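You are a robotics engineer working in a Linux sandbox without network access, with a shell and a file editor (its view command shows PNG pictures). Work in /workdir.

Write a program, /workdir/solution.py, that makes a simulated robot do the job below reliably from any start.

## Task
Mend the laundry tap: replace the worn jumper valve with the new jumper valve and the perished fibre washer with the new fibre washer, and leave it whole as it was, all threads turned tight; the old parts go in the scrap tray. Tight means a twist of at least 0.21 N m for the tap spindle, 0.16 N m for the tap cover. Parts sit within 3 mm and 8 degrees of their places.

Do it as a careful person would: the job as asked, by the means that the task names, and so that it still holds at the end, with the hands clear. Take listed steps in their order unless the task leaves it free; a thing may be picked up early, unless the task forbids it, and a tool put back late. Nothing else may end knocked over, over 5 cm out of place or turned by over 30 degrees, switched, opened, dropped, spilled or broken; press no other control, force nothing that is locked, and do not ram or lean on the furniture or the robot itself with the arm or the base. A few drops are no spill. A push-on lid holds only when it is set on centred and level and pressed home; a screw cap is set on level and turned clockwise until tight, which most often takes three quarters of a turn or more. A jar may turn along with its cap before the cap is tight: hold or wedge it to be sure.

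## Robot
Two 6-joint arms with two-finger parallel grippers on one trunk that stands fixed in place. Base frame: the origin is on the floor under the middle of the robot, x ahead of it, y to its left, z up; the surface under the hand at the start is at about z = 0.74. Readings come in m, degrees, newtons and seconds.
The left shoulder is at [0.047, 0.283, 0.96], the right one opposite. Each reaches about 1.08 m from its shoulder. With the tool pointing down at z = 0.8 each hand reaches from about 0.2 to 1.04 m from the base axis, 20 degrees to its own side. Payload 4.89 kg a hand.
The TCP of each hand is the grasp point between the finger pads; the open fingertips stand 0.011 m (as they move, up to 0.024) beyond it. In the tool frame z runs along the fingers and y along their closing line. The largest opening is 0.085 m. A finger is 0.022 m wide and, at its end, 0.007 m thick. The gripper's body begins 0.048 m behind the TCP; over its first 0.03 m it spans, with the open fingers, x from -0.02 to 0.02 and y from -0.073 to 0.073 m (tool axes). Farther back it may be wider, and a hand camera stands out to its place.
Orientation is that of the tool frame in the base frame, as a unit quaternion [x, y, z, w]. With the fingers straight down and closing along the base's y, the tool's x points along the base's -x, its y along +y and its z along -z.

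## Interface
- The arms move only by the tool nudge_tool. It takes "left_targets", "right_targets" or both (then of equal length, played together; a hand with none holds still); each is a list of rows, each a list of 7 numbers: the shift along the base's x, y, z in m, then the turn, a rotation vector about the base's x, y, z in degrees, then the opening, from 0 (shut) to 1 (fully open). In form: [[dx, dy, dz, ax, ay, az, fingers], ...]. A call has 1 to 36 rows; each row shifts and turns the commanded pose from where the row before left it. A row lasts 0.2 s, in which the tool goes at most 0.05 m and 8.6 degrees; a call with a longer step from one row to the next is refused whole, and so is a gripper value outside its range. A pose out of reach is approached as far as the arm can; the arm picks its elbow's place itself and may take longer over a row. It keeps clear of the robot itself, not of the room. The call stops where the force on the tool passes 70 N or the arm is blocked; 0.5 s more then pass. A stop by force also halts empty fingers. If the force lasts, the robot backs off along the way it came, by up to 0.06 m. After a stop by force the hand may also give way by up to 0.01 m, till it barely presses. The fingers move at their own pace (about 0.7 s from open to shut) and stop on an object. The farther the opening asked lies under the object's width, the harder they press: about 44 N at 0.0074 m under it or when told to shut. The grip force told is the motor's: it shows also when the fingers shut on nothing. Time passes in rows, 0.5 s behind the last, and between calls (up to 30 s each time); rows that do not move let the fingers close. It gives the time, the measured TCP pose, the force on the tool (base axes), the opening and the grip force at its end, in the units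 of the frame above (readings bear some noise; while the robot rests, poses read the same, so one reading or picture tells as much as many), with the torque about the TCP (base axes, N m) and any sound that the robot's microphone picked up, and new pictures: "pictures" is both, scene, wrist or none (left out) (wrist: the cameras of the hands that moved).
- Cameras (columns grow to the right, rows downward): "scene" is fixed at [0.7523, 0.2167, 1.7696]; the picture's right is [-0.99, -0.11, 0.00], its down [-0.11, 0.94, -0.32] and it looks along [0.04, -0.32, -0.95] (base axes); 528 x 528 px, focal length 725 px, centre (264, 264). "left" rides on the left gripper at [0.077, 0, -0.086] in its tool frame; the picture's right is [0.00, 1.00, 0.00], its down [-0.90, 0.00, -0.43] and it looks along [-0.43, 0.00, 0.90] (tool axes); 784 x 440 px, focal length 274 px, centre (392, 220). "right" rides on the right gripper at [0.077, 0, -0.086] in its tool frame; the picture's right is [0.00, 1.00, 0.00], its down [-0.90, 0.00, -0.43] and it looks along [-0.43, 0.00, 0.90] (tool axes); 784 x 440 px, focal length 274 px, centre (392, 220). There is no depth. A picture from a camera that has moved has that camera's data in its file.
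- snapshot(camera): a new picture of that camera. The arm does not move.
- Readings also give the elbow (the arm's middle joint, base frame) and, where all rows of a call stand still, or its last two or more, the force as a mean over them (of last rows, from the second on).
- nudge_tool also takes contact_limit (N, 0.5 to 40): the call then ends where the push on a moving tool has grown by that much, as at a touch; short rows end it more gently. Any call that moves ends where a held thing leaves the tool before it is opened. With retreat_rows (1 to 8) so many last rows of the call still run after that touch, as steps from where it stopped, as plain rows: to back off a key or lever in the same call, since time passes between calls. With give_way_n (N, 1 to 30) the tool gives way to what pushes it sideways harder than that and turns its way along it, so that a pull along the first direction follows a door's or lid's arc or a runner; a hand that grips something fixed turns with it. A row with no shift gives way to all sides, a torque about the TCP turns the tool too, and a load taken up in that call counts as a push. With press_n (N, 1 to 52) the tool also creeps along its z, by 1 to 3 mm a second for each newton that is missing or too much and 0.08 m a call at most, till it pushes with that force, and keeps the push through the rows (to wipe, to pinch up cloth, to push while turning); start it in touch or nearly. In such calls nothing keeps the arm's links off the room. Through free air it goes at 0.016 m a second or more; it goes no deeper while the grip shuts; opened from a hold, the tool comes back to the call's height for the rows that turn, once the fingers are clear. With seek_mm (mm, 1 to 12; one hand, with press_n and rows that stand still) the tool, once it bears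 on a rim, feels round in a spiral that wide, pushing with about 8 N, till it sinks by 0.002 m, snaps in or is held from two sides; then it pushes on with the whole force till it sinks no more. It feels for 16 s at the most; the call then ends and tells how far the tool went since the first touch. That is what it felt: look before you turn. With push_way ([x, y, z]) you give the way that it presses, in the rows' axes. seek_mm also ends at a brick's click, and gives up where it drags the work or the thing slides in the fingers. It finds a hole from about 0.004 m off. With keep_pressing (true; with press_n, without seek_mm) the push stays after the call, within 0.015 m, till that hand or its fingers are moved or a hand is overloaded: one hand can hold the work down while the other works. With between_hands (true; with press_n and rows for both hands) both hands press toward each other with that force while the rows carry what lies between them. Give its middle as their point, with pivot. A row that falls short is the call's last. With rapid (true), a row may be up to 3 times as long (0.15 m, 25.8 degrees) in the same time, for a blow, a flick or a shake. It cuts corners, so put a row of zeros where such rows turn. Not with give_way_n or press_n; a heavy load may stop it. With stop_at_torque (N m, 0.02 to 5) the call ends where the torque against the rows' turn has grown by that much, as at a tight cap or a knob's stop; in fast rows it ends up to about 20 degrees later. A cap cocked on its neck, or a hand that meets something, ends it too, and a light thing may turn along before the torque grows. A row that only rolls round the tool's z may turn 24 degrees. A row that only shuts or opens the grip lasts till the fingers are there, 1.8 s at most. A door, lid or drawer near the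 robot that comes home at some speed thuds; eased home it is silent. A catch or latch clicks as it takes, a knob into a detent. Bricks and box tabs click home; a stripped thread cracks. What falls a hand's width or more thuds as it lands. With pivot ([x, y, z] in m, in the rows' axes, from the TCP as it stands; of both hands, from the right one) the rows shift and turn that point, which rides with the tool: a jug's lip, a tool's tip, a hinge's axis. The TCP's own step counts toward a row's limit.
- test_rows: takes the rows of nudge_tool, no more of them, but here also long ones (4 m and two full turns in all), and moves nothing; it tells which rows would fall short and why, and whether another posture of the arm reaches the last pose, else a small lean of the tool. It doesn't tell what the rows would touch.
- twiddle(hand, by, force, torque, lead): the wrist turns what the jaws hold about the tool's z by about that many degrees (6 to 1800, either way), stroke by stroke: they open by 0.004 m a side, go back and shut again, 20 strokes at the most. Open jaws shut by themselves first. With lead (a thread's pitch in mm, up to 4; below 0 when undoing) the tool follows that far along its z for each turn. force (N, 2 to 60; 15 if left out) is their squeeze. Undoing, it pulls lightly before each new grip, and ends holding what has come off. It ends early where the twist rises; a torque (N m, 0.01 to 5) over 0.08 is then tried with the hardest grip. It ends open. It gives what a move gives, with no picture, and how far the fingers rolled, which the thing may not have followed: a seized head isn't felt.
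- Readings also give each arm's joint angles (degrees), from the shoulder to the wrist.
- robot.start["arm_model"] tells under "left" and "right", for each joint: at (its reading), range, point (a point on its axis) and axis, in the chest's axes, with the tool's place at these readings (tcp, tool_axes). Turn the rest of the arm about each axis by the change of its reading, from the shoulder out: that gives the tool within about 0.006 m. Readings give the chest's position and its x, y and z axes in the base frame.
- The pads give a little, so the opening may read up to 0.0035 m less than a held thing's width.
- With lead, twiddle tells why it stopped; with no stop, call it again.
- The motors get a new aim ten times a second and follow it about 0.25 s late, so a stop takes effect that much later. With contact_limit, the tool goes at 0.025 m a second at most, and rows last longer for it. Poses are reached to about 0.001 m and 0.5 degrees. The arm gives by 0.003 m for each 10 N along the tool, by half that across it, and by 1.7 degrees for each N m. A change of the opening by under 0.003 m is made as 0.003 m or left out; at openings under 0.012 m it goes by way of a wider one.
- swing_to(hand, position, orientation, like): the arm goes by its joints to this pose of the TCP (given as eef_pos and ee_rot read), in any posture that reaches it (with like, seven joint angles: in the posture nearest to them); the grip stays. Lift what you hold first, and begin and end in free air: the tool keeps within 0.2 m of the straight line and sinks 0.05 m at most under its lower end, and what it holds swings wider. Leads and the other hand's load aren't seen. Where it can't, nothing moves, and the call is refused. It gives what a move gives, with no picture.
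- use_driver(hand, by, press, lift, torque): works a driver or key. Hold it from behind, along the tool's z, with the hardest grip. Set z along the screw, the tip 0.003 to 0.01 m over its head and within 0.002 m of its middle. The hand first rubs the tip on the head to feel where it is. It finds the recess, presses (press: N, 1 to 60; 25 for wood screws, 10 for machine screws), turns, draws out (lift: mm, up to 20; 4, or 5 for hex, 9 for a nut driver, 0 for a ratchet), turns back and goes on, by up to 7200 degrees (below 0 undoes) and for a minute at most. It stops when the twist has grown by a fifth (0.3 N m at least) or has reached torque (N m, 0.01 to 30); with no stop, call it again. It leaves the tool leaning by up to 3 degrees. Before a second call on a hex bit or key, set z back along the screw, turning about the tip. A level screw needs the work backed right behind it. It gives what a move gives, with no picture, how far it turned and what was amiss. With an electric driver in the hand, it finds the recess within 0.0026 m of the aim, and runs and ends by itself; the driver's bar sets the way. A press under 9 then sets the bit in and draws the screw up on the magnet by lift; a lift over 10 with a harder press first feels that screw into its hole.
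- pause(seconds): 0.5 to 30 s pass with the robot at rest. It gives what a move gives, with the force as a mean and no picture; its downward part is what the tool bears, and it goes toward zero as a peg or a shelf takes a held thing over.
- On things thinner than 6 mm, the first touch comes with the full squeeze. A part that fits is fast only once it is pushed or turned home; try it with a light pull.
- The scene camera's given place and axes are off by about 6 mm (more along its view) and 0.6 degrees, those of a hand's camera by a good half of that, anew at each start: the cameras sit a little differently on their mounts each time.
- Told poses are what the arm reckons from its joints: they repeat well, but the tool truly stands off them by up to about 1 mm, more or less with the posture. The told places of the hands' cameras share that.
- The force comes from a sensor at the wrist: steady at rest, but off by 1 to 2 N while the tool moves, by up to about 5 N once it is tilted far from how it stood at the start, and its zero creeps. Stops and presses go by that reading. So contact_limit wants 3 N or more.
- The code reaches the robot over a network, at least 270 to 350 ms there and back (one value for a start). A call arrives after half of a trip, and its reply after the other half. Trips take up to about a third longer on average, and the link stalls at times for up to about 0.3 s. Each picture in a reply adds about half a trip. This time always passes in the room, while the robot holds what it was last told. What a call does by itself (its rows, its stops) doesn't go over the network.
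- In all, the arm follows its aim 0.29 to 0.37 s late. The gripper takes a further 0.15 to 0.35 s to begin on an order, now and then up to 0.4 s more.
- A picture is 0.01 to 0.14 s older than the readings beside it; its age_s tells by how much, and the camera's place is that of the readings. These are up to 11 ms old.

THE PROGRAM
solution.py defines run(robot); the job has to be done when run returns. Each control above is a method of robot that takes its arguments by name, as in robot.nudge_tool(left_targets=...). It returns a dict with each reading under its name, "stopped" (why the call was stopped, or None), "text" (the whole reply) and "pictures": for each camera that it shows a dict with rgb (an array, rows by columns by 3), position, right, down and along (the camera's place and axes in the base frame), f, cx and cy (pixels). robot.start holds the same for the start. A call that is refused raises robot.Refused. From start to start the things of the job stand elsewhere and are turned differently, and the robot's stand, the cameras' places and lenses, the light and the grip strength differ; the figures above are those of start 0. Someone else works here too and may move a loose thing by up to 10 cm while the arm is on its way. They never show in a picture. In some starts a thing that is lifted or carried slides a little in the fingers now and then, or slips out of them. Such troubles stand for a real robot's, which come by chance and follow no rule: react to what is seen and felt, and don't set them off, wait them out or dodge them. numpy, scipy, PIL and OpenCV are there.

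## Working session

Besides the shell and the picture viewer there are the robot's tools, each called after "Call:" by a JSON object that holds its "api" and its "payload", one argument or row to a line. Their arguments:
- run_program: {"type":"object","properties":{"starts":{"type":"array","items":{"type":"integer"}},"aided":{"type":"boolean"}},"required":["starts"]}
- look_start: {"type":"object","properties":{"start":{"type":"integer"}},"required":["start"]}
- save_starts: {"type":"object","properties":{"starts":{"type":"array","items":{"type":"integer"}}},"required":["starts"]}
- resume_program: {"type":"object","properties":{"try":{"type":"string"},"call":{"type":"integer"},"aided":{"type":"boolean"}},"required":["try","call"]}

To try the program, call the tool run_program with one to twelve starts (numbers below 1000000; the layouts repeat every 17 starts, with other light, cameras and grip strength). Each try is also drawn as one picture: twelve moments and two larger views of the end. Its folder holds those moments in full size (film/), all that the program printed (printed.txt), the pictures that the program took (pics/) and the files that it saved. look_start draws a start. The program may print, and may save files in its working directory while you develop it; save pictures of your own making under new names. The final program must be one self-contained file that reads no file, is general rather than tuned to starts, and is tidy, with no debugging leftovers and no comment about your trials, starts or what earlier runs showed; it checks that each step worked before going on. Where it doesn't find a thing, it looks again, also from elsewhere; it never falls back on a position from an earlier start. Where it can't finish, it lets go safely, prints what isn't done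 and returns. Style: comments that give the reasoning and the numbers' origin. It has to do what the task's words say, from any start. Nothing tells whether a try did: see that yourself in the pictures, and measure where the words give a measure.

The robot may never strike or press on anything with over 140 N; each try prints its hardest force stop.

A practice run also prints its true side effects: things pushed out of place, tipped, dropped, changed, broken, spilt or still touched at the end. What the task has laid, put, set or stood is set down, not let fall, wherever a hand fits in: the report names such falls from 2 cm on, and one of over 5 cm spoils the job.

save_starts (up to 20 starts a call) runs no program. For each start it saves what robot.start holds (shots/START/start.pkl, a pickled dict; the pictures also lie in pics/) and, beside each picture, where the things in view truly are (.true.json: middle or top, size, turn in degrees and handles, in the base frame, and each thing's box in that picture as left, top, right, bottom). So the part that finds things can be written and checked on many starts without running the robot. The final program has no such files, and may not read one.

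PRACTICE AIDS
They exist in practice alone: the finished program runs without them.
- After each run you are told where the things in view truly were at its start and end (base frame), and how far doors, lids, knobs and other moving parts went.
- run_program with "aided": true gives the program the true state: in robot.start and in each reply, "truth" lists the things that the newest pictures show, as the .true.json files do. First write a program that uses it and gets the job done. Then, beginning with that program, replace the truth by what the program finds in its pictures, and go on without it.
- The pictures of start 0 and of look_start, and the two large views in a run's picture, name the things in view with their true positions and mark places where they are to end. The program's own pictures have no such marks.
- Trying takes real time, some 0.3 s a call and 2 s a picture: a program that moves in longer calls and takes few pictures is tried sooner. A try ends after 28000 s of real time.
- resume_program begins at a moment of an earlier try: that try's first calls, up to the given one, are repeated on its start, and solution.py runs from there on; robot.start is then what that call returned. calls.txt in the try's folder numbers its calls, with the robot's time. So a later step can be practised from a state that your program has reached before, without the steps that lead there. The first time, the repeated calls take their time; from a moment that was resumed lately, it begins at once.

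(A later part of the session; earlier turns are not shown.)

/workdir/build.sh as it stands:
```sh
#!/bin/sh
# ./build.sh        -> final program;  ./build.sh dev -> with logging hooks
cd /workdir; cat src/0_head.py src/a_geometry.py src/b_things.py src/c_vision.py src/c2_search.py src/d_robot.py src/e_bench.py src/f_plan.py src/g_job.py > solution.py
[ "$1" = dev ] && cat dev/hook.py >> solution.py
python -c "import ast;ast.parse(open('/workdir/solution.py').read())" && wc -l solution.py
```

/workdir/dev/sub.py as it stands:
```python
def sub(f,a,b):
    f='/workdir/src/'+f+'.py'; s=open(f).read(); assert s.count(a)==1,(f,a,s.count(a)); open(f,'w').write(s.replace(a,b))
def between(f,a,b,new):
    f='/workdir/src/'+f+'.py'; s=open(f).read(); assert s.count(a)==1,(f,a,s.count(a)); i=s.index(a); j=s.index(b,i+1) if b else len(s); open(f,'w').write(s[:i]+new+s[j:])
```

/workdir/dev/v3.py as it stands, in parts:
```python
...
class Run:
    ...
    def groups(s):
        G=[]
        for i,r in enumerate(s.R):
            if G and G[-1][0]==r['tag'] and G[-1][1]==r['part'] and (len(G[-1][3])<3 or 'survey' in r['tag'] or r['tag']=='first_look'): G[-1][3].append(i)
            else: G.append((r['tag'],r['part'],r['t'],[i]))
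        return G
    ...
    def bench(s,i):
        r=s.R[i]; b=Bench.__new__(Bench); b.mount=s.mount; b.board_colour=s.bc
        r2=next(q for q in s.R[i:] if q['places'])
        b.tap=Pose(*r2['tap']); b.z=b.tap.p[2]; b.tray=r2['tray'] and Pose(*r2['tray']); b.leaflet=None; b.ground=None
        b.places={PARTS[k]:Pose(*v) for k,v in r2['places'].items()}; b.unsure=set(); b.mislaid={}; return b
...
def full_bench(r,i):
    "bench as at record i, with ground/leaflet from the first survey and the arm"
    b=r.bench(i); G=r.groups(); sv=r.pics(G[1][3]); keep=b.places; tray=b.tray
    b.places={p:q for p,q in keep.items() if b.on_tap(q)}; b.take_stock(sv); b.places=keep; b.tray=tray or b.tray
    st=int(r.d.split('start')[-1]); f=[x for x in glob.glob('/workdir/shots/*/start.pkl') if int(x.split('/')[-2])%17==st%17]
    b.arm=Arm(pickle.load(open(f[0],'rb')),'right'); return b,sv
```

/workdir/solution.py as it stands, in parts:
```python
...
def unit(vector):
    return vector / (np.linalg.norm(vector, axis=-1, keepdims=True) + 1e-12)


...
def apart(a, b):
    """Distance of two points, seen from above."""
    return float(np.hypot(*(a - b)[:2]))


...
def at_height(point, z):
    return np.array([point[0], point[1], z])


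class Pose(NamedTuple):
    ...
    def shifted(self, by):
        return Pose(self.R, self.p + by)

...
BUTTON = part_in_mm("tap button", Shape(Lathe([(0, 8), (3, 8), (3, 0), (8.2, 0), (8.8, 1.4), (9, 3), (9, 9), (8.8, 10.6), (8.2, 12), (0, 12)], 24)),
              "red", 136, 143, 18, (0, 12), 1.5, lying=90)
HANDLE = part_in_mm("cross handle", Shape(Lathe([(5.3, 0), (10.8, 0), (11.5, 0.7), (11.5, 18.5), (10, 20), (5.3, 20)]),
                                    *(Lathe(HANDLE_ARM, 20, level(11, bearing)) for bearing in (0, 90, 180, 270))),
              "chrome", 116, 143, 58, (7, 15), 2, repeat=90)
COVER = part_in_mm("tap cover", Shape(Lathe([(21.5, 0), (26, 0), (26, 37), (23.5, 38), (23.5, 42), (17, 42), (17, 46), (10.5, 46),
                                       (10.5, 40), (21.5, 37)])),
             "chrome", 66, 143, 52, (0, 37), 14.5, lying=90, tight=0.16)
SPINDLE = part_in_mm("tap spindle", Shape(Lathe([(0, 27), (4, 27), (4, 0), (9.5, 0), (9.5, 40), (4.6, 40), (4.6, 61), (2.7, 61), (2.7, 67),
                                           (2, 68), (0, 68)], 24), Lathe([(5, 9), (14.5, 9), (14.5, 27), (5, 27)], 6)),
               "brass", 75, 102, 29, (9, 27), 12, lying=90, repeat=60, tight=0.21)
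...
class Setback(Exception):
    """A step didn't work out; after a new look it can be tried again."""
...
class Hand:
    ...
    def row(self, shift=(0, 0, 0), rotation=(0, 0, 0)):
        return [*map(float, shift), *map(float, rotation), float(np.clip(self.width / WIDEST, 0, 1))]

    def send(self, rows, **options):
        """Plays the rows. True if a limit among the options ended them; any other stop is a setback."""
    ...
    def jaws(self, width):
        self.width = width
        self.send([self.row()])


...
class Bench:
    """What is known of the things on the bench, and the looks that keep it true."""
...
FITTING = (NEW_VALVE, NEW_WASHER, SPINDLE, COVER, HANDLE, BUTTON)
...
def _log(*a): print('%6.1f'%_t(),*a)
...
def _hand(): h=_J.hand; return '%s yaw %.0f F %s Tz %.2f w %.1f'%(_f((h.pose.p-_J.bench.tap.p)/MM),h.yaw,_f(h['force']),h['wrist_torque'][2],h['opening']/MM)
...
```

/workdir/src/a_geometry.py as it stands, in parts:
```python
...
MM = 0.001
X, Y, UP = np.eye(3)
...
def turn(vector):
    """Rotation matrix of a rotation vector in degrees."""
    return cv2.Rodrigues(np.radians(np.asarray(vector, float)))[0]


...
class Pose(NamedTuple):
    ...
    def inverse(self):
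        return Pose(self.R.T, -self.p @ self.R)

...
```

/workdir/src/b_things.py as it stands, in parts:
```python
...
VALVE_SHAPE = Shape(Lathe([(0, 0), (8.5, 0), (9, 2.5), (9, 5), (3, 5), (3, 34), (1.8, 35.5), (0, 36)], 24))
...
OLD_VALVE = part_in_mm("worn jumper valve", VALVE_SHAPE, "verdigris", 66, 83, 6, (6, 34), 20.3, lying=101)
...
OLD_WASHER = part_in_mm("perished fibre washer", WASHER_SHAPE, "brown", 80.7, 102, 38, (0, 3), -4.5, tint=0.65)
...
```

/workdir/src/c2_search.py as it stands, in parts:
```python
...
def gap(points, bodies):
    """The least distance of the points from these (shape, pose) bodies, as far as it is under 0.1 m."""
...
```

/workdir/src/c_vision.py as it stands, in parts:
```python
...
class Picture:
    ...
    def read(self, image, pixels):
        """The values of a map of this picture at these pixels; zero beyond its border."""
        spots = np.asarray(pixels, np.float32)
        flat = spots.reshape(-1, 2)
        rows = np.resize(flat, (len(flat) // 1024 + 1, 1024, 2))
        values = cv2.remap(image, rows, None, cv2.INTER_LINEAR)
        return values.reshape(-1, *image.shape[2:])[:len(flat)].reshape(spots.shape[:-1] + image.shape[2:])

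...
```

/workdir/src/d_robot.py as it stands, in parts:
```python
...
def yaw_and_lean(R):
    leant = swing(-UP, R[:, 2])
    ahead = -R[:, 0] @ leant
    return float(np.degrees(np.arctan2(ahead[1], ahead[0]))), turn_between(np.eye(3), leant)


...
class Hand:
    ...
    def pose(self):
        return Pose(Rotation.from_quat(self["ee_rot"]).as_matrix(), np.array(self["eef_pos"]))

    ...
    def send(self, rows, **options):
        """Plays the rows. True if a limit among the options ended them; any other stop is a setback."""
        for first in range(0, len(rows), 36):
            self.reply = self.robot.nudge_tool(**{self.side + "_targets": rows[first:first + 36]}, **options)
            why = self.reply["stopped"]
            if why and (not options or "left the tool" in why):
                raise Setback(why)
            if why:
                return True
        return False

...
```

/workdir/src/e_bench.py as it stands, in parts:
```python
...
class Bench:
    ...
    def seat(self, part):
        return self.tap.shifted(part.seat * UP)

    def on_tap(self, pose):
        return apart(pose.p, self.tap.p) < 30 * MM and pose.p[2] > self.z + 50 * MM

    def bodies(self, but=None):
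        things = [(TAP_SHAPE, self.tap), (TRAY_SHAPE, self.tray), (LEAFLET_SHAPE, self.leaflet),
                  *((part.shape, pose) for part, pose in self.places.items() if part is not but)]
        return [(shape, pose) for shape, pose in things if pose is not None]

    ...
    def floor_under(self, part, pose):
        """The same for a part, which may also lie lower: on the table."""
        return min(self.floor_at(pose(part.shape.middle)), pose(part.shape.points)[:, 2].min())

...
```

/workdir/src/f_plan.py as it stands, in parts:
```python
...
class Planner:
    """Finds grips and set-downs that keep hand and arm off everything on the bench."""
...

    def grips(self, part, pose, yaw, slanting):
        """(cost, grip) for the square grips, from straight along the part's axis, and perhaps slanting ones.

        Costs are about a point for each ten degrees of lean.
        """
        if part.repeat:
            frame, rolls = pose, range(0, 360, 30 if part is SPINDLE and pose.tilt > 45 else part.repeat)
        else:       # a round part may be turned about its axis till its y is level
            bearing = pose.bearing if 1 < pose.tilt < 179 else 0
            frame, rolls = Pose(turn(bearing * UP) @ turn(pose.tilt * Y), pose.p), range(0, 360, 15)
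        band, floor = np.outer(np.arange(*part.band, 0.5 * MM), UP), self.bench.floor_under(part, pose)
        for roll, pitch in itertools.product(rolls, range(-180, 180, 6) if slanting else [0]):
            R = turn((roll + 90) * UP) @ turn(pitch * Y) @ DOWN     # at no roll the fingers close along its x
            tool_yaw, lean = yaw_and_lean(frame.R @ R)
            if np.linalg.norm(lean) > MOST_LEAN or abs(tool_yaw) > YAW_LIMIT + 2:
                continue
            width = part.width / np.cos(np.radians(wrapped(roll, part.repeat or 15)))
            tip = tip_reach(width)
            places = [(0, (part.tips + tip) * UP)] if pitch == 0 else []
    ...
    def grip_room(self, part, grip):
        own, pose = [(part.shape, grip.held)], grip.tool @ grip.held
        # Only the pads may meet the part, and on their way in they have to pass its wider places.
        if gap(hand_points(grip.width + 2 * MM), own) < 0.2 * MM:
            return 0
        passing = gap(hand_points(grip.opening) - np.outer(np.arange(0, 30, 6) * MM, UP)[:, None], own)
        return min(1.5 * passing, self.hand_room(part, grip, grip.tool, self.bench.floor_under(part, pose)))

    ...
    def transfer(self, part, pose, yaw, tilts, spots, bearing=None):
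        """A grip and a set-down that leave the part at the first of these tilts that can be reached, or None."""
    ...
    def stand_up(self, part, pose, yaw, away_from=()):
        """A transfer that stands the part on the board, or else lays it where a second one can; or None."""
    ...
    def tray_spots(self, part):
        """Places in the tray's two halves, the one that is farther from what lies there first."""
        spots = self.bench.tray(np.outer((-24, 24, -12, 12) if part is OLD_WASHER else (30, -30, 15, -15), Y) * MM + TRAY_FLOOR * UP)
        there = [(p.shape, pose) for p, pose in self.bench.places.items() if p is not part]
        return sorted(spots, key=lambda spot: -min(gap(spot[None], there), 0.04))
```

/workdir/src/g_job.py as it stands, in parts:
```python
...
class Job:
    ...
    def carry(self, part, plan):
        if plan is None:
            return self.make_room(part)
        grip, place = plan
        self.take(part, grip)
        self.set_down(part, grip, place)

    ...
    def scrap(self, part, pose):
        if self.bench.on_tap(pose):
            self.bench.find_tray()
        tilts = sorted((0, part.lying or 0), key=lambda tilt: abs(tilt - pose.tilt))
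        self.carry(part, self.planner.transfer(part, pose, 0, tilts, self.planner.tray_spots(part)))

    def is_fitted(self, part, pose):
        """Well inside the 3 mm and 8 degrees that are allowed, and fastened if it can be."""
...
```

View /tmp/o.png

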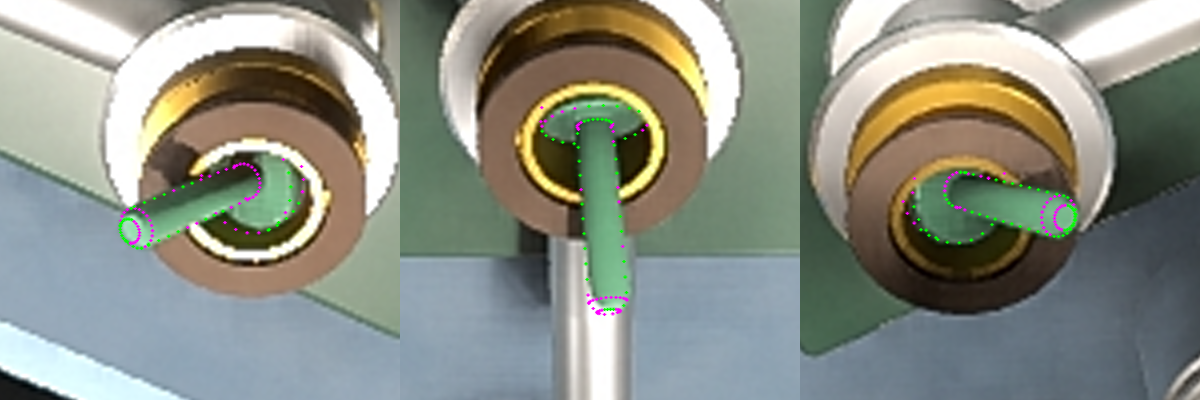

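```bash
cd /workdir && cat dev/t_plan.py | head -40; python - <<'E'
exec(open('/workdir/dev/sub.py').read())
sub('f_plan','''    def grips(self, part''','''    def floor(self, part, pose):
        """How low the fingertips can go at the part: they can't follow a valve past the washer into the bore."""
        if part.shape is VALVE_SHAPE and self.bench.on_tap(pose):
            return self.bench.z + OLD_WASHER.seat + OLD_WASHER.band[1]
        return self.bench.floor_under(part, pose)

    def grips(self, part''')
sub('f_plan','0.5 * MM), UP), self.bench.floor_under(part, pose)','0.5 * MM), UP), self.floor(part, pose)')
sub('f_plan','grip.tool, self.bench.floor_under(part, pose)))','grip.tool, self.floor(part, pose)))')
E
cat > /tmp/a11.py <<'E'
exec(open('/workdir/dev/v3.py').read())
r=Run('043_start331'); idx=[g for g in r.groups() if g[1]=='worn jumper valve' and g[0]=='look_closely'][0][3]; b,sv=full_bench(r,idx[-1]+3); pl=Planner(b)
def show(x): return x and 'pitch %d yaw %.0f lean %s at %s -> tilt %.0f'%(x[0].pitch,*yaw_and_lean(x[0].tool.R),(x[0].tool.p-b.tap.p)/MM,(x[1]@x[0].held).tilt)
def go(name,pose):
    b.places[OLD_VALVE]=pose; tilts=sorted((0,101),key=lambda t:abs(t-pose.tilt)); t0=time.time()
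    x=pl.transfer(OLD_VALVE,pose,0,tilts,pl.tray_spots(OLD_VALVE)); print(name,'gap %.1f'%(gap(pose(VALVE_SHAPE.points),b.bodies(OLD_VALVE))/MM),'tray',show(x),'%.0f'%(time.time()-t0))
    if name!='real' and not name.startswith('37'):
        x=pl.stand_up(OLD_VALVE,pose,0); print('     board',show(x))
p0=b.places[OLD_VALVE]; go('real',p0); go('seat',b.seat(OLD_VALVE))
for a in (90,180,270):
    Z=Pose(turn(a*UP)); T0=Pose(p=b.tap.p); go('37 %d'%a,T0@Z@T0.inverse()@p0)
go('inverted',Pose(turn(180*Y),b.tap.p+0.102*UP))
for a in (0,180):
    R=turn(a*UP)@turn(152*Y); go('inv lean %d'%a,Pose(R,b.tap.p+0.067*UP+turn(a*UP)@X*0.006-R@UP*0.036))
E
timeout 560 python -u /tmp/a11.py
```

```text
exec(open('/workdir/dev/v3.py').read())
def sim(b,part,pose):
    pl=Planner(b); log=[]
    for k in range(5):
        b.places[part]=pose
        if pose.tilt<1 and pl.square_grip(part,pose,0): return k,log
        t=time.time(); plan=pl.stand_up(part,pose,0)
        if not plan: log.append('NOWAY %.0fs'%(time.time()-t)); return -1,log
        g,place=plan; new=place@g.held
        log.append('lean %.0f pitch %d -> %s lean %.0f tilt %.0f b %.0f (%.0fs)'%(angle(g.tool.axis,-UP),g.pitch,np.round((new.p-b.tap.p)[:2]/MM),angle(place.axis,-UP),new.tilt,new.bearing,time.time()-t))
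        pose=new if new.tilt>20 else Pose(turn(new.yaw*UP),at_height(new.p,b.z))
    return -2,log
def lying(b,part,xy,bearing,tilt,roll=0):
    R=turn(bearing*UP)@turn(tilt*Y)@turn(roll*UP); pts=part.shape.points@R.T
    p=b.tap.p+np.append(xy,0)-at_height(R@part.shape.middle,0); fl=b.z+(TABLE if xy[1]<-0.17 else 0)
    return Pose(R,at_height(p,fl-pts[:,2].min()))
def parked(name):
    r=Run(name); G=r.groups(); i=G[2][3][-1]; b,sv=full_bench(r,i)
    pl=Planner(b); out=[]
    for part in (NEW_VALVE,BUTTON,HANDLE,COVER,SPINDLE):
        for k in range(3):
            pose=b.places[part]
            if part is NEW_VALVE and pose.tilt<20: b.places[part]=pose=Pose(p=at_height(pose.p,b.z))
            if pose.tilt<1 and not b.on_tap(pose): break
            g,place=pl.stand_up(part,pose,-150 if part.tight else 0); new=place@g.held
            b.places[part]=new if new.tilt>20 else Pose(turn(new.yaw*UP),at_height(new.p,b.z))
        out.append('%s %s'%(part.name.split()[-1],np.round((b.places[part].p-b.tap.p)[:2]/MM)))
    for part,d in ((OLD_VALVE,0.03),(OLD_WASHER,-0.024)): b.places[part]=Pose(p=b.tray(np.array([0,d,0.004])))
    return b,out
real gap 0.0 tray pitch -36 yaw 6 lean [-0.08  0.75  0.  ] at [  8.13   1.68 108.54] -> tilt 0 1
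seat gap 0.0 tray pitch 0 yaw -0 lean [0. 0. 0.] at [  0.    0.  110.5] -> tilt 0 0
     board pitch 0 yaw -0 lean [0. 0. 0.] at [  0.    0.  110.5] -> tilt 0
37 90 gap 0.0 tray pitch 0 yaw -84 lean [-36.56  -3.79   0.  ] at [ -3.55  26.19 110.17] -> tilt 0 1
37 180 gap 0.0 tray pitch 0 yaw 6 lean [  3.79 -36.56   0.  ] at [-26.19  -3.55 110.17] -> tilt 0 1
37 270 gap 0.0 tray pitch 0 yaw -84 lean [36.56  3.79  0.  ] at [  3.55 -26.19 110.17] -> tilt 0 1
inverted gap 0.2 tray None 1
     board pitch 168 yaw 0 lean [  0. -12.   0.] at [ -7.77   0.   110.16] -> tilt 113
inv lean 0 gap 0.5 tray None 1
     board pitch -156 yaw 14 lean [-6.05 -4.71  0.  ] at [  0.78   4.26 110.66] -> tilt 113
inv lean 180 gap 0.5 tray pitch 156 yaw 14 lean [6.05 4.71 0.  ] at [ -0.78  -4.26 110.66] -> tilt 101 2
     board pitch 156 yaw 14 lean [6.05 4.71 0.  ] at [ -0.78  -4.26 110.66] -> tilt 101
```

```bash
cd /workdir && python - <<'E'
exec(open('/workdir/dev/sub.py').read())
sub('g_job','''        self.carry(part, self.planner.transfer(part, pose, 0, tilts, self.planner.tray_spots(part)))
''','''        self.carry(part, self.planner.transfer(part, pose, 0, tilts, self.planner.tray_spots(part))
                   or self.planner.stand_up(part, pose, 0))
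''')
import glob,re
for f in sorted(glob.glob('/workdir/runs/0*/log.txt')):
    L=open(f).read().split('\n'); part=None
    for i,l in enumerate(L):
        if '=====' in l: part=l.split('=====')[1].strip()
        if 'left the tool' in l and l.startswith('Setback') or 'slipped out' in l:
            nxt=next((x for x in L[i+1:] if ' found ' in x),'')
            print(f[14:27],part,'|',l[17:30],'|',L[i+1][7:45],'|',re.sub(r'ERR.*','',nxt[7:]).split(' at ')[-1])
E
```

```text
028_start9/lo put_aside tap cover | in row 12 (ri | recover [-140.3 -99.0 142.8] yaw 0 F [ | [-68.0 -242.0 15.2] tilt 91 yaw -33 
029_start15/l put_aside tap spindle | in row 7 (rig | recover [0.5 -0.3 141.0] yaw 150 F [1. | [0.1 0.0 81.0] tilt 0 yaw 3 
029_start3/lo put_aside tap spindle | in row 8 (rig | recover [-0.3 0.1 155.5] yaw 150 F [0. | [0.3 0.1 81.0] tilt 0 yaw 0 
030_start24/l put_aside tap spindle | in row 8 (rig | recover [-0.5 0.0 150.2] yaw 150 F [1. | [0.0 -0.0 81.0] tilt 0 yaw 1 
032_start218/ fit tap spindle | in row 7 (rig | recover [-121.9 35.7 60.7] yaw 0 F [-1 | [-122.2 37.0 0.0] tilt 0 yaw 30 
033_start241/ fit cross handle | in row 6 (rig | recover [-108.6 38.1 203.1] yaw -1 F [ | [-160.3 63.0 -0.0] tilt 0 yaw -2 
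033_start246/ put_aside cross handle | in row 7 (rig | recover [-61.2 -3.4 64.5] yaw -0 F [-0 | [-61.5 10.0 19.7] tilt 3 yaw -3 
033_start247/ put_aside tap cover | in row 13 (ri | recover [-134.1 -42.3 123.9] yaw 0 F [ | [-136.2 -42.9 0.0] tilt 0 yaw -0 
035_start269/ scrap perished fibre washer | in row 6 (rig | recover [-106.5 -86.3 202.8] yaw 14 F  | [-87.9 -72.3 -0.0] tilt 0 yaw -0 
035_start270/ put_aside tap spindle | in row 6 (rig | recover [0.1 -0.2 137.6] yaw 150 F [-0 | [-0.2 -0.3 81.0] tilt 0 yaw -0 
035_start272/ fit tap spindle | in row 5 (rig | recover [-251.9 -23.9 200.8] yaw -61 F | 
043_start331/ put_aside tap spindle | in row 9 (rig | recover [-42.8 -4.6 203.5] yaw 32 F [0 | [-23.2 -14.0 34.5] tilt 89 yaw -54 
043_start350/ put_aside tap cover | in row 21 (ri | recover [0.2 0.4 195.7] yaw 150 F [0.5 | [0.1 0.1 72.0] tilt 0 yaw 0 
043_start368/ fit tap spindle | in row 7 (rig | recover [-121.3 15.3 59.4] yaw 0 F [0. | [-122.1 16.1 0.0] tilt 0 yaw 29 
043_start368/ fit cross handle | in row 5 (rig | recover [43.4 -119.9 202.3] yaw -0 F [ | [43.6 -124.0 -0.0] tilt 0 yaw -1 
```

```bash
cd /workdir && cat > dev/extra.py <<'E'
# development only: lets chosen parts fall on their way, to test the recovery
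_rng=np.random.default_rng(_START)
_OFF=[(p.name,'off') for p in (BUTTON,HANDLE,COVER,OLD_VALVE,OLD_WASHER)]; _ON=[(p.name,'on') for p in FITTING]
_DROPS={(SPINDLE.name,'off') if _START%2 else _ON[2],_OFF[_START%5],_ON[(_START//2)%6]}
_old_travel=Bench.travel
def _travel(s,goal):
    if _J.carried:
        part,grip=_J.carried; key=(part.name,'on' if apart(goal.p,s.tap.p)<0.01 else 'off')
        if key in _DROPS:
            _DROPS.discard(key); h=s.hand; here=h.pose; z=max(s.high,goal.p[2],here.p[2])
            a=Pose(here.R,at_height(here.p,z)); up=h.rows(here,a,0.045); d=goal.p-here.p; d[2]=0
            f=_rng.uniform(0,0.05) if key[1]=='off' else _rng.uniform(0,1)*np.linalg.norm(d)
            rows=up+h.rows(a,a.shifted(unit(d)*f),0.045); h.width=grip.width+6*MM
            rows[-1][-1]=h.row()[-1]; rows+=[h.row(unit(d)*0.03)]*(2 if key[1]=='off' else 1)+[h.row()]*2
            h.send(rows); _log('FORCED DROP',key,'f %.0f'%(f/MM),_hand()); h.jaws(0)
            raise Setback('forced drop of '+part.name)
    _old_travel(s,goal)
Bench.travel=_travel
E
./build.sh dev && python -c "import ast;ast.parse(open('solution.py').read())"
```

```text
1907 solution.py
```

Call:
{"api": "run_program", "payload": {
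  "starts": [500,501,502,503,504,505,506,507,508,509,510,511],
  "aided": true
}}

```text
start 500: the program ran to its end; ended at 1416 s after 707 calls; force stops 0; side effects: none; picture: runs/044_start500/film.png
truly, at the start (base frame, m): jumper valve middle [0.567, -0.299, 0.767], turned -126.0 degrees; fibre washer middle [0.555, -0.168, 0.76], turned -180.0 degrees; cross handle middle [0.82, -0.218, 0.875], turned -180.0 degrees; tap spindle middle [0.82, -0.218, 0.858], turned -180.0 degrees; tap cover middle [0.82, -0.218, 0.838], turned 180.0 degrees; tap button middle [0.82, -0.218, 0.891], turned -180.0 degrees; tap scrap top [0.654, -0.24, 0.753], turned -7.0 degrees; tap leaflet middle [0.779, -0.597, 0.873], turned -166.0 degrees; scrap tray middle [0.654, -0.24, 0.76], turned -7.0 degrees
truly, at the end (base frame, m): jumper valve middle [0.821, -0.218, 0.833], turned -125.0 degrees; fibre washer middle [0.821, -0.218, 0.831], turned -180.0 degrees; cross handle middle [0.821, -0.218, 0.875], turned 178.0 degrees; tap cover middle [0.82, -0.218, 0.838], turned -107.0 degrees; tap button middle [0.82, -0.218, 0.891], turned -98.0 degrees; worn jumper valve middle [0.657, -0.21, 0.771], turned 179.0 degrees; perished fibre washer middle [0.652, -0.252, 0.754], turned 135.0 degrees; tap scrap top [0.653, -0.24, 0.753], turned -8.0 degrees; scrap tray middle [0.653, -0.24, 0.76], turned -8.0 degrees; tap body middle [0.839, -0.218, 0.79], turned 180.0 degrees; tap board middle [0.82, -0.243, 0.753], turned 180.0 degrees; apricot towel middle [0.364, -0.22, 0.759], its own corners [[0.454, -0.134, 0.747], [0.271, -0.138, 0.747], [0.283, -0.315, 0.792], [0.456, -0.322, 0.747]], 30% lying open; towel basket middle [0.365, -0.228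, 0.757], turned -180.0 degrees; tap leaflet middle [0.779, -0.597, 0.873], turned -166.0 degrees
Setback: forced drop of tap button
Setback: forced drop of tap spindle
Setback: forced drop of cross handle
The tap is mended.

start 501: the program ran to its end; ended at 1405 s after 696 calls; force stops 0; side effects: tap spindle was dropped, not set down; tap handle was dropped, not set down; picture: runs/044_start501/film.png
truly, at the start (base frame, m): jumper valve middle [0.774, -0.243, 0.767], turned -109.0 degrees; fibre washer middle [0.555, -0.068, 0.76], turned -180.0 degrees; cross handle middle [0.82, -0.118, 0.875], turned -180.0 degrees; tap cover middle [0.82, -0.118, 0.838], turned 180.0 degrees; tap button middle [0.82, -0.118, 0.891], turned -180.0 degrees; tap scrap top [0.613, -0.231, 0.753], turned 91.0 degrees; tap leaflet middle [0.755, -0.495, 0.873], turned -166.0 degrees; apricot towel middle [0.364, -0.12, 0.759], its own corners [[0.454, -0.034, 0.747], [0.271, -0.038, 0.747], [0.283, -0.215, 0.792], [0.456, -0.222, 0.747]], 30% lying open; scrap tray middle [0.613, -0.231, 0.76], turned 91.0 degrees
truly, at the end (base frame, m): jumper valve middle [0.821, -0.118, 0.833], turned -109.0 degrees; fibre washer middle [0.82, -0.118, 0.831], turned -180.0 degrees; cross handle middle [0.821, -0.118, 0.875], turned -180.0 degrees; tap cover middle [0.82, -0.118, 0.838], turned -120.0 degrees; tap button middle [0.82, -0.118, 0.891], turned -180.0 degrees; worn jumper valve middle [0.643, -0.231, 0.771], turned 180.0 degrees; perished fibre washer middle [0.602, -0.231, 0.754], turned 135.0 degrees; tap scrap top [0.613, -0.231, 0.753], turned 91.0 degrees; scrap tray middle [0.613, -0.231, 0.76], turned 91.0 degrees; tap leaflet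 middle [0.755, -0.495, 0.873], turned -166.0 degrees; tap body middle [0.839, -0.118, 0.79], turned 180.0 degrees; tap board middle [0.82, -0.143, 0.753], turned 180.0 degrees; apricot towel middle [0.364, -0.12, 0.759], its own corners [[0.454, -0.034, 0.747], [0.271, -0.038, 0.747], [0.283, -0.215, 0.792], [0.456, -0.222, 0.747]], 30% lying open; towel basket middle [0.365, -0.128, 0.757], turned -180.0 degrees
Setback: forced drop of cross handle
Setback: forced drop of tap spindle
Setback: forced drop of cross handle
The tap is mended.

start 502: the program ran to its end; ended at 1595 s after 762 calls; force stops 0; side effects: none; picture: runs/044_start502/film.png
truly, at the start (base frame, m): jumper valve middle [0.688, -0.369, 0.746], turned -163.0 degrees; fibre washer middle [0.555, -0.118, 0.76], turned 180.0 degrees; cross handle middle [0.82, -0.168, 0.875], turned -180.0 degrees; tap cover middle [0.82, -0.168, 0.838], turned 180.0 degrees; tap button middle [0.82, -0.168, 0.891], turned -180.0 degrees; tap scrap top [0.558, -0.248, 0.753], turned 180.0 degrees
truly, at the end (base frame, m): jumper valve middle [0.82, -0.168, 0.833], turned -55.0 degrees; fibre washer middle [0.82, -0.167, 0.831], turned 155.0 degrees; cross handle middle [0.82, -0.168, 0.875], turned -179.0 degrees; tap cover middle [0.82, -0.168, 0.838], turned 169.0 degrees; tap button middle [0.82, -0.168, 0.891], turned -17.0 degrees; worn jumper valve middle [0.558, -0.217, 0.771], turned 179.0 degrees; perished fibre washer middle [0.558, -0.26, 0.754], turned 135.0 degrees; tap scrap top [0.558, -0.248, 0.753], turned 180.0 degrees; scrap tray middle [0.558, -0.248, 0.76], turned 180.0 degrees; apricot towel middle [0.364, -0.17, 0.759], its own corners [[0.454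, -0.084, 0.747], [0.271, -0.088, 0.747], [0.283, -0.265, 0.792], [0.456, -0.272, 0.747]], 30% lying open; towel basket middle [0.365, -0.178, 0.757], turned -180.0 degrees; tap body middle [0.839, -0.168, 0.79], turned 180.0 degrees; tap board middle [0.82, -0.193, 0.753], turned 180.0 degrees; tap leaflet middle [0.85, -0.515, 0.873], turned -169.0 degrees
Setback: forced drop of tap cover
Setback: forced drop of tap spindle
Setback: forced drop of tap button
The tap is mended.

start 503: the program ran to its end; ended at 1573 s after 761 calls; force stops 0; side effects: none; picture: runs/044_start503/film.png
truly, at the start (base frame, m): jumper valve middle [0.685, -0.264, 0.767], turned 49.0 degrees; fibre washer middle [0.555, -0.118, 0.76], turned -180.0 degrees; cross handle middle [0.82, -0.168, 0.875], turned -180.0 degrees; tap spindle middle [0.82, -0.168, 0.858], turned -180.0 degrees; tap cover middle [0.82, -0.168, 0.838], turned 180.0 degrees; tap button middle [0.82, -0.168, 0.891], turned -180.0 degrees; tap scrap top [0.558, -0.248, 0.753], turned 180.0 degrees; tap leaflet middle [0.703, -0.526, 0.873], turned -178.0 degrees; scrap tray middle [0.558, -0.248, 0.76], turned 180.0 degrees; apricot towel middle [0.364, -0.17, 0.759], its own corners [[0.454, -0.084, 0.747], [0.271, -0.088, 0.747], [0.283, -0.265, 0.792], [0.456, -0.272, 0.747]], 30% lying open
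truly, at the end (base frame, m): jumper valve middle [0.819, -0.168, 0.833], turned 49.0 degrees; fibre washer middle [0.82, -0.168, 0.831], turned 179.0 degrees; cross handle middle [0.82, -0.168, 0.875], turned -180.0 degrees; tap cover middle [0.82, -0.169, 0.838], turned -58.0 degrees; tap button middle [0.82, -0.169, 0.891], turned -57.0 degrees; worn jumper valve middle [0.559, -0.218, 0.771], turned 160.0 degrees; perished fibre washer middle [0.558, -0.261, 0.754], turned 117.0 degrees; tap scrap top [0.558, -0.248, 0.753], turned 180.0 degrees; scrap tray middle [0.558, -0.248, 0.76], turned 180.0 degrees; apricot towel middle [0.364, -0.17, 0.759], its own corners [[0.454, -0.084, 0.747], [0.271, -0.088, 0.747], [0.283, -0.265, 0.792], [0.456, -0.272, 0.747]], 30% lying open; towel basket middle [0.365, -0.178, 0.757], turned -180.0 degrees; tap leaflet middle [0.703, -0.526, 0.873], turned -178.0 degrees; tap body middle [0.839, -0.169, 0.79], turned 179.0 degrees; tap board middle [0.82, -0.193, 0.753], turned 180.0 degrees
Setback: forced drop of tap spindle
Setback: forced drop of worn jumper valve
Setback: forced drop of tap button
The tap is mended.

start 504: the program ran to its end; ended at 1484 s after 551 calls; force stops 0; side effects: tap valve on the floor; picture: runs/044_start504/film.png
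truly, at the start (base frame, m): jumper valve middle [0.566, -0.011, 0.767], turned -72.0 degrees; fibre washer middle [0.555, -0.068, 0.76], turned -180.0 degrees; cross handle middle [0.82, -0.118, 0.875], turned -180.0 degrees; tap cover middle [0.82, -0.118, 0.838], turned 180.0 degrees; tap button middle [0.82, -0.118, 0.891], turned -180.0 degrees; tap scrap top [0.558, -0.198, 0.753], turned 180.0 degrees; tap leaflet middle [0.714, -0.429, 0.873], turned 172.0 degrees; apricot towel middle [0.364, -0.12, 0.759], its own corners [[0.454, -0.034, 0.747], [0.271, -0.038, 0.747], [0.283, -0.215, 0.792], [0.456, -0.222, 0.747]], 30% lying open; scrap tray middle [0.558, -0.198, 0.76], turned 180.0 degrees
truly, at the end (base frame, m): jumper valve middle [0.547, -0.139, 0.006], turned -21.0 degrees; fibre washer middle [0.555, -0.068, 0.76], turned -180.0 degrees; cross handle middle [0.785, -0.232, 0.759], turned 180.0 degrees; tap spindle middle [0.698, -0.13, 0.783], turned 91.0 degrees; tap cover middle [0.659, -0.19, 0.772], turned 90.0 degrees; tap button middle [0.718, -0.218, 0.755], turned 179.0 degrees; worn jumper valve middle [0.559, -0.168, 0.771], turned 180.0 degrees; perished fibre washer middle [0.559, -0.21, 0.754], turned 135.0 degrees; tap scrap top [0.558, -0.198, 0.753], turned 180.0 degrees; scrap tray middle [0.558, -0.198, 0.76], turned 180.0 degrees; apricot towel middle [0.364, -0.12, 0.759], its own corners [[0.454, -0.034, 0.747], [0.271, -0.038, 0.747], [0.283, -0.215, 0.792], [0.456, -0.222, 0.747]], 30% lying open; towel basket middle [0.365, -0.128, 0.757], turned -180.0 degrees; tap leaflet middle [0.714, -0.429, 0.873], turned 172.0 degrees; tap body middle [0.839, -0.118, 0.79], turned -180.0 degrees; tap board middle [0.82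, -0.143, 0.753], turned -180.0 degrees
 found to take the jumper valve and set it down
Setback: no way was found to take the jumper valve and set it down
Setback: no way was found to take the jumper valve and set it down
Setback: no way was found to take the jumper valve and set it down
Setback: no way was found to take the jumper valve and set it down
Setback: no way was found to take the jumper valve and set it down
Setback: no way was found to take the jumper valve and set it down
Stopped, as the jumper valve couldn't be brought to its place. Not done: fit the jumper valve; fit the fibre washer; fit the tap spindle; fit the tap

start 505: the program ran to its end; ended at 1981 s after 907 calls; force stops 0; side effects: none; picture: runs/044_start505/film.png
truly, at the start (base frame, m): jumper valve middle [0.758, -0.198, 0.767], turned -165.0 degrees; fibre washer middle [0.555, -0.068, 0.76], turned -180.0 degrees; cross handle middle [0.82, -0.118, 0.875], turned -180.0 degrees; tap spindle middle [0.82, -0.118, 0.858], turned -180.0 degrees; tap cover middle [0.82, -0.118, 0.838], turned 180.0 degrees; tap button middle [0.82, -0.118, 0.891], turned -180.0 degrees; tap scrap top [0.572, -0.183, 0.753], turned -169.0 degrees; tap leaflet middle [0.719, -0.455, 0.873], turned 171.0 degrees; scrap tray middle [0.572, -0.183, 0.76], turned -169.0 degrees
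truly, at the end (base frame, m): jumper valve middle [0.821, -0.118, 0.833], turned 40.0 degrees; fibre washer middle [0.821, -0.118, 0.831], turned -169.0 degrees; cross handle middle [0.821, -0.118, 0.875], turned -179.0 degrees; tap spindle middle [0.82, -0.118, 0.858], turned -65.0 degrees; tap cover middle [0.82, -0.118, 0.838], turned -129.0 degrees; tap button middle [0.82, -0.118, 0.891], turned -81.0 degrees; worn jumper valve middle [0.567, -0.153, 0.771], turned 180.0 degrees; perished fibre washer middle [0.575, -0.195, 0.754], turned 135.0 degrees; tap scrap top [0.572, -0.183, 0.753], turned -169.0 degrees; scrap tray middle [0.572, -0.183, 0.76], turned -169.0 degrees; tap leaflet middle [0.719, -0.455, 0.873], turned 171.0 degrees; apricot towel middle [0.364, -0.12, 0.759], its own corners [[0.454, -0.034, 0.747], [0.271, -0.038, 0.747], [0.283, -0.215, 0.792], [0.456, -0.222, 0.747]], 30% lying open; towel basket middle [0.365, -0.128, 0.757], turned -180.0 degrees; tap body middle [0.839, -0.118, 0.79], turned -180.0 degrees; tap board middle [0.82, -0.143, 0.753], turned 180.0 degrees
Setback: forced drop of tap button
Setback: forced drop of tap spindle
Setback: the tap spindle doesn't come free
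Setback: stopped in row 5 (right hand): the held thing left the tool; the commanded pose is now the measured one
Setback: forced drop of jumper valve
Setback: the fingers didn't close on the jumper valve
The tap is mended.

start 506: the program ran to its end; ended at 1513 s after 720 calls; force stops 0; side effects: none; picture: runs/044_start506/film.png
truly, at the start (base frame, m): jumper valve middle [0.664, -0.269, 0.767], turned 139.0 degrees; fibre washer middle [0.555, -0.068, 0.76], turned -180.0 degrees; cross handle middle [0.82, -0.118, 0.875], turned -180.0 degrees; tap spindle middle [0.82, -0.118, 0.858], turned -180.0 degrees; tap cover middle [0.82, -0.118, 0.838], turned 180.0 degrees; tap button middle [0.82, -0.118, 0.891], turned -180.0 degrees; tap scrap top [0.658, -0.107, 0.753], turned -89.0 degrees; tap leaflet middle [0.696, -0.467, 0.873], turned -178.0 degrees; scrap tray middle [0.658, -0.107, 0.76], turned -89.0 degrees
truly, at the end (base frame, m): jumper valve middle [0.82, -0.118, 0.833], turned 139.0 degrees; fibre washer middle [0.82, -0.118, 0.831], turned -81.0 degrees; cross handle middle [0.82, -0.118, 0.875], turned 91.0 degrees; tap cover middle [0.82, -0.118, 0.838], turned -122.0 degrees; tap button middle [0.82, -0.118, 0.891], turned 179.0 degrees; worn jumper valve middle [0.689, -0.106, 0.771], turned -180.0 degrees; perished fibre washer middle [0.659, -0.122, 0.754], turned 169.0 degrees; tap scrap top [0.658, -0.107, 0.753], turned -89.0 degrees; scrap tray middle [0.658, -0.107, 0.76], turned -89.0 degrees; tap body middle [0.839, -0.118, 0.79], turned 180.0 degrees; tap board middle [0.82, -0.143, 0.753], turned 180.0 degrees; tap leaflet middle [0.696, -0.468, 0.873], turned -178.0 degrees; apricot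 towel middle [0.364, -0.12, 0.759], its own corners [[0.454, -0.034, 0.747], [0.271, -0.038, 0.747], [0.283, -0.215, 0.792], [0.456, -0.222, 0.747]], 30% lying open; towel basket middle [0.365, -0.128, 0.757], turned -180.0 degrees
Setback: forced drop of cross handle
Setback: forced drop of fibre washer
Setback: stopped in row 1 (right hand): the held thing left the tool; the commanded pose is now the measured one
Setback: forced drop of tap spindle
The tap is mended.

start 507: the program ran to its end; ended at 1448 s after 732 calls; force stops 0; side effects: none; picture: runs/044_start507/film.png
truly, at the start (base frame, m): jumper valve middle [0.621, -0.112, 0.767], turned -74.0 degrees; fibre washer middle [0.555, -0.068, 0.76], turned -180.0 degrees; cross handle middle [0.82, -0.118, 0.875], turned -180.0 degrees; tap cover middle [0.82, -0.118, 0.838], turned 180.0 degrees; tap button middle [0.82, -0.118, 0.891], turned -180.0 degrees; tap scrap top [0.642, -0.252, 0.753], turned 81.0 degrees; scrap tray middle [0.642, -0.252, 0.76], turned 81.0 degrees; tap leaflet middle [0.756, -0.473, 0.873], turned -175.0 degrees; apricot towel middle [0.364, -0.12, 0.759], its own corners [[0.454, -0.034, 0.747], [0.271, -0.038, 0.747], [0.283, -0.215, 0.792], [0.456, -0.222, 0.747]], 30% lying open; towel basket middle [0.365, -0.128, 0.757], turned -180.0 degrees
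truly, at the end (base frame, m): jumper valve middle [0.82, -0.118, 0.833], turned -74.0 degrees; fibre washer middle [0.82, -0.118, 0.831], turned -165.0 degrees; cross handle middle [0.82, -0.119, 0.875], turned -180.0 degrees; tap cover middle [0.82, -0.118, 0.838], turned 53.0 degrees; tap button middle [0.82, -0.118, 0.891], turned -180.0 degrees; worn jumper valve middle [0.612, -0.247, 0.771], turned -180.0 degrees; perished fibre washer middle [0.654, -0.253, 0.754], turned -105.0 degrees; tap scrap top [0.642, -0.252, 0.753], turned 81.0 degrees; scrap tray middle [0.642, -0.252, 0.76], turned 81.0 degrees; tap leaflet middle [0.756, -0.473, 0.873], turned -175.0 degrees; tap body middle [0.839, -0.118, 0.79], turned 180.0 degrees; tap board middle [0.82, -0.143, 0.753], turned 180.0 degrees; apricot towel middle [0.364, -0.12, 0.759], its own corners [[0.454, -0.034, 0.747], [0.271, -0.038, 0.747], [0.283, -0.215, 0.792], [0.456, -0.222, 0.747]], 30% lying open; towel basket middle [0.365, -0.128, 0.757], turned -180.0 degrees
Setback: forced drop of tap cover
Setback: forced drop of tap spindle
Setback: forced drop of fibre washer
The tap is mended.

start 508: the program ran to its end; ended at 1500 s after 711 calls; force stops 0; side effects: none; picture: runs/044_start508/film.png
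truly, at the start (base frame, m): jumper valve middle [0.481, -0.162, 0.757], turned 99.0 degrees; fibre washer middle [0.555, -0.118, 0.76], turned -180.0 degrees; cross handle middle [0.82, -0.168, 0.875], turned -180.0 degrees; tap cover middle [0.82, -0.168, 0.838], turned 180.0 degrees; tap button middle [0.82, -0.168, 0.891], turned -180.0 degrees; tap scrap top [0.592, -0.3, 0.753], turned 89.0 degrees; tap leaflet middle [0.785, -0.515, 0.873], turned -180.0 degrees; scrap tray middle [0.592, -0.3, 0.76], turned 89.0 degrees
truly, at the end (base frame, m): jumper valve middle [0.82, -0.168, 0.833], turned 41.0 degrees; fibre washer middle [0.82, -0.168, 0.831], turned 178.0 degrees; cross handle middle [0.821, -0.168, 0.875], turned -180.0 degrees; tap cover middle [0.82, -0.168, 0.838], turned -137.0 degrees; tap button middle [0.82, -0.168, 0.891], turned 179.0 degrees; worn jumper valve middle [0.622, -0.297, 0.759], turned 105.0 degrees; perished fibre washer middle [0.569, -0.299, 0.754], turned -150.0 degrees; tap scrap top [0.592, -0.3, 0.753], turned 89.0 degrees; scrap tray middle [0.592, -0.3, 0.76], turned 89.0 degrees; tap leaflet middle [0.785, -0.515, 0.873], turned -180.0 degrees; tap body middle [0.839, -0.168, 0.79], turned 180.0 degrees; tap board middle [0.82, -0.193, 0.753], turned 180.0 degrees; apricot towel middle [0.364, -0.17, 0.759], its own corners [[0.454, -0.084, 0.747], [0.27, -0.088, 0.747], [0.283, -0.265, 0.792], [0.456, -0.272, 0.747]], 30% lying open; towel basket middle [0.365, -0.178, 0.757], turned -180.0 degrees
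Setback: forced drop of worn jumper valve
Setback: forced drop of tap spindle
The tap is mended.

start 509: the program ran to its end; ended at 1624 s after 802 calls; force stops 0; side effects: tap spindle was dropped, not set down; tap handle was dropped, not set down; picture: runs/044_start509/film.png
truly, at the start (base frame, m): jumper valve middle [0.646, -0.131, 0.767], turned -80.0 degrees; fibre washer middle [0.555, -0.068, 0.76], turned -180.0 degrees; cross handle middle [0.82, -0.118, 0.875], turned -180.0 degrees; tap cover middle [0.82, -0.118, 0.838], turned 180.0 degrees; tap button middle [0.82, -0.118, 0.891], turned -180.0 degrees; tap scrap top [0.564, -0.242, 0.753], turned -153.0 degrees; scrap tray middle [0.564, -0.242, 0.76], turned -153.0 degrees
truly, at the end (base frame, m): jumper valve middle [0.821, -0.118, 0.833], turned -79.0 degrees; fibre washer middle [0.82, -0.118, 0.831], turned -180.0 degrees; cross handle middle [0.821, -0.118, 0.875], turned -180.0 degrees; tap spindle middle [0.82, -0.118, 0.858], turned 55.0 degrees; tap cover middle [0.82, -0.118, 0.838], turned -120.0 degrees; tap button middle [0.82, -0.118, 0.891], turned -180.0 degrees; worn jumper valve middle [0.552, -0.215, 0.771], turned 180.0 degrees; perished fibre washer middle [0.576, -0.263, 0.754], turned 132.0 degrees; tap scrap top [0.564, -0.242, 0.753], turned -153.0 degrees; scrap tray middle [0.564, -0.242, 0.76], turned -153.0 degrees; apricot towel middle [0.364, -0.12, 0.759], its own corners [[0.454, -0.034, 0.747], [0.271, -0.038, 0.747], [0.283, -0.215, 0.792], [0.456, -0.222, 0.747]], 30% lying open; towel basket middle [0.365, -0.128, 0.757], turned -180.0 degrees; tap body middle [0.839, -0.118, 0.79], turned -180.0 degrees; tap board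 middle [0.82, -0.143, 0.753], turned 180.0 degrees; tap leaflet middle [0.913, -0.4, 0.873], turned -180.0 degrees
Setback: forced drop of tap spindle
Setback: forced drop of perished fibre washer
Setback: the fingers didn't close on the perished fibre washer
Setback: forced drop of tap spindle
Setback: stopped in row 6 (right hand): the held thing left the tool; the commanded pose is now the measured one
The tap is mended.

start 510: the program ran to its end; ended at 1621 s after 779 calls; force stops 0; side effects: none; picture: runs/044_start510/film.png
truly, at the start (base frame, m): jumper valve middle [0.699, -0.196, 0.767], turned -31.0 degrees; fibre washer middle [0.555, -0.018, 0.76], turned -180.0 degrees; cross handle middle [0.82, -0.068, 0.875], turned -180.0 degrees; tap cover middle [0.82, -0.068, 0.838], turned 180.0 degrees; tap button middle [0.82, -0.068, 0.891], turned -180.0 degrees; tap scrap top [0.593, -0.2, 0.753], turned 76.0 degrees; scrap tray middle [0.593, -0.2, 0.76], turned 76.0 degrees; apricot towel middle [0.364, -0.07, 0.759], its own corners [[0.454, 0.016, 0.747], [0.271, 0.012, 0.747], [0.283, -0.165, 0.792], [0.456, -0.172, 0.747]], 30% lying open; tap leaflet middle [0.903, -0.37, 0.873], turned 174.0 degrees
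truly, at the end (base frame, m): jumper valve middle [0.82, -0.068, 0.833], turned -29.0 degrees; fibre washer middle [0.82, -0.068, 0.831], turned 179.0 degrees; cross handle middle [0.82, -0.068, 0.875], turned -179.0 degrees; tap cover middle [0.82, -0.068, 0.838], turned -47.0 degrees; tap button middle [0.82, -0.068, 0.891], turned -66.0 degrees; worn jumper valve middle [0.565, -0.192, 0.771], turned 179.0 degrees; perished fibre washer middle [0.606, -0.203, 0.754], turned -150.0 degrees; tap scrap top [0.593, -0.2, 0.753], turned 76.0 degrees; scrap tray middle [0.593, -0.2, 0.76], turned 76.0 degrees; tap body middle [0.839, -0.068, 0.79], turned 180.0 degrees; tap board middle [0.82, -0.093, 0.753], turned 180.0 degrees; apricot towel middle [0.364, -0.07, 0.759], its own corners [[0.454, 0.016, 0.747], [0.271, 0.012, 0.747], [0.283, -0.165, 0.792], [0.456, -0.172, 0.747]], 30% lying open; towel basket middle [0.365, -0.078, 0.757], turned -180.0 degrees; tap leaflet middle [0.905, -0.371, 0.873], turned 174.0 degrees
Setback: forced drop of tap button
Setback: forced drop of tap spindle
Setback: forced drop of tap cover
The tap is mended.

start 511: the program ran to its end; ended at 1766 s after 781 calls; force stops 0; side effects: tap cover was dropped, not set down; tap spindle was dropped, not set down; tap handle was dropped, not set down; picture: runs/044_start511/film.png
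truly, at the start (base frame, m): jumper valve middle [0.605, -0.036, 0.767], turned -142.0 degrees; fibre washer middle [0.555, -0.068, 0.76], turned -180.0 degrees; cross handle middle [0.82, -0.118, 0.875], turned -180.0 degrees; tap cover middle [0.82, -0.118, 0.838], turned 180.0 degrees; tap button middle [0.82, -0.118, 0.891], turned -180.0 degrees; tap scrap top [0.563, -0.214, 0.753], turned 98.0 degrees; scrap tray middle [0.563, -0.214, 0.76], turned 98.0 degrees; apricot towel middle [0.364, -0.12, 0.759], its own corners [[0.454, -0.034, 0.747], [0.271, -0.038, 0.747], [0.283, -0.215, 0.792], [0.456, -0.222, 0.747]], 30% lying open; towel basket middle [0.365, -0.128, 0.757], turned -180.0 degrees
truly, at the end (base frame, m): jumper valve middle [0.82, -0.118, 0.833], turned -40.0 degrees; fibre washer middle [0.82, -0.118, 0.831], turned 179.0 degrees; cross handle middle [0.82, -0.118, 0.875], turned -180.0 degrees; tap cover middle [0.82, -0.118, 0.838], turned -147.0 degrees; tap button middle [0.82, -0.118, 0.891], turned -157.0 degrees; worn jumper valve middle [0.592, -0.209, 0.771], turned -180.0 degrees; perished fibre washer middle [0.552, -0.215, 0.754], turned 150.0 degrees; tap scrap top [0.563, -0.214, 0.753], turned 98.0 degrees; scrap tray middle [0.563, -0.214, 0.76], turned 98.0 degrees; apricot towel middle [0.364, -0.12, 0.759], its own corners [[0.454, -0.034, 0.747], [0.271, -0.038, 0.747], [0.283, -0.215, 0.792], [0.456, -0.222, 0.747]], 30% lying open; towel basket middle [0.365, -0.128, 0.757], turned -180.0 degrees; tap body middle [0.839, -0.118, 0.79], turned -180.0 degrees; tap board middle [0.82, -0.143, 0.753], turned 180.0 degrees; tap leaflet middle [0.794, -0.461, 0.873], turned 179.0 degrees
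Setback: forced drop of cross handle
Setback: forced drop of tap spindle
Setback: stopped in row 6 (right hand): the held thing left the tool; the commanded pose is now the measured one
Setback: forced drop of tap cover
The tap is mended.
```

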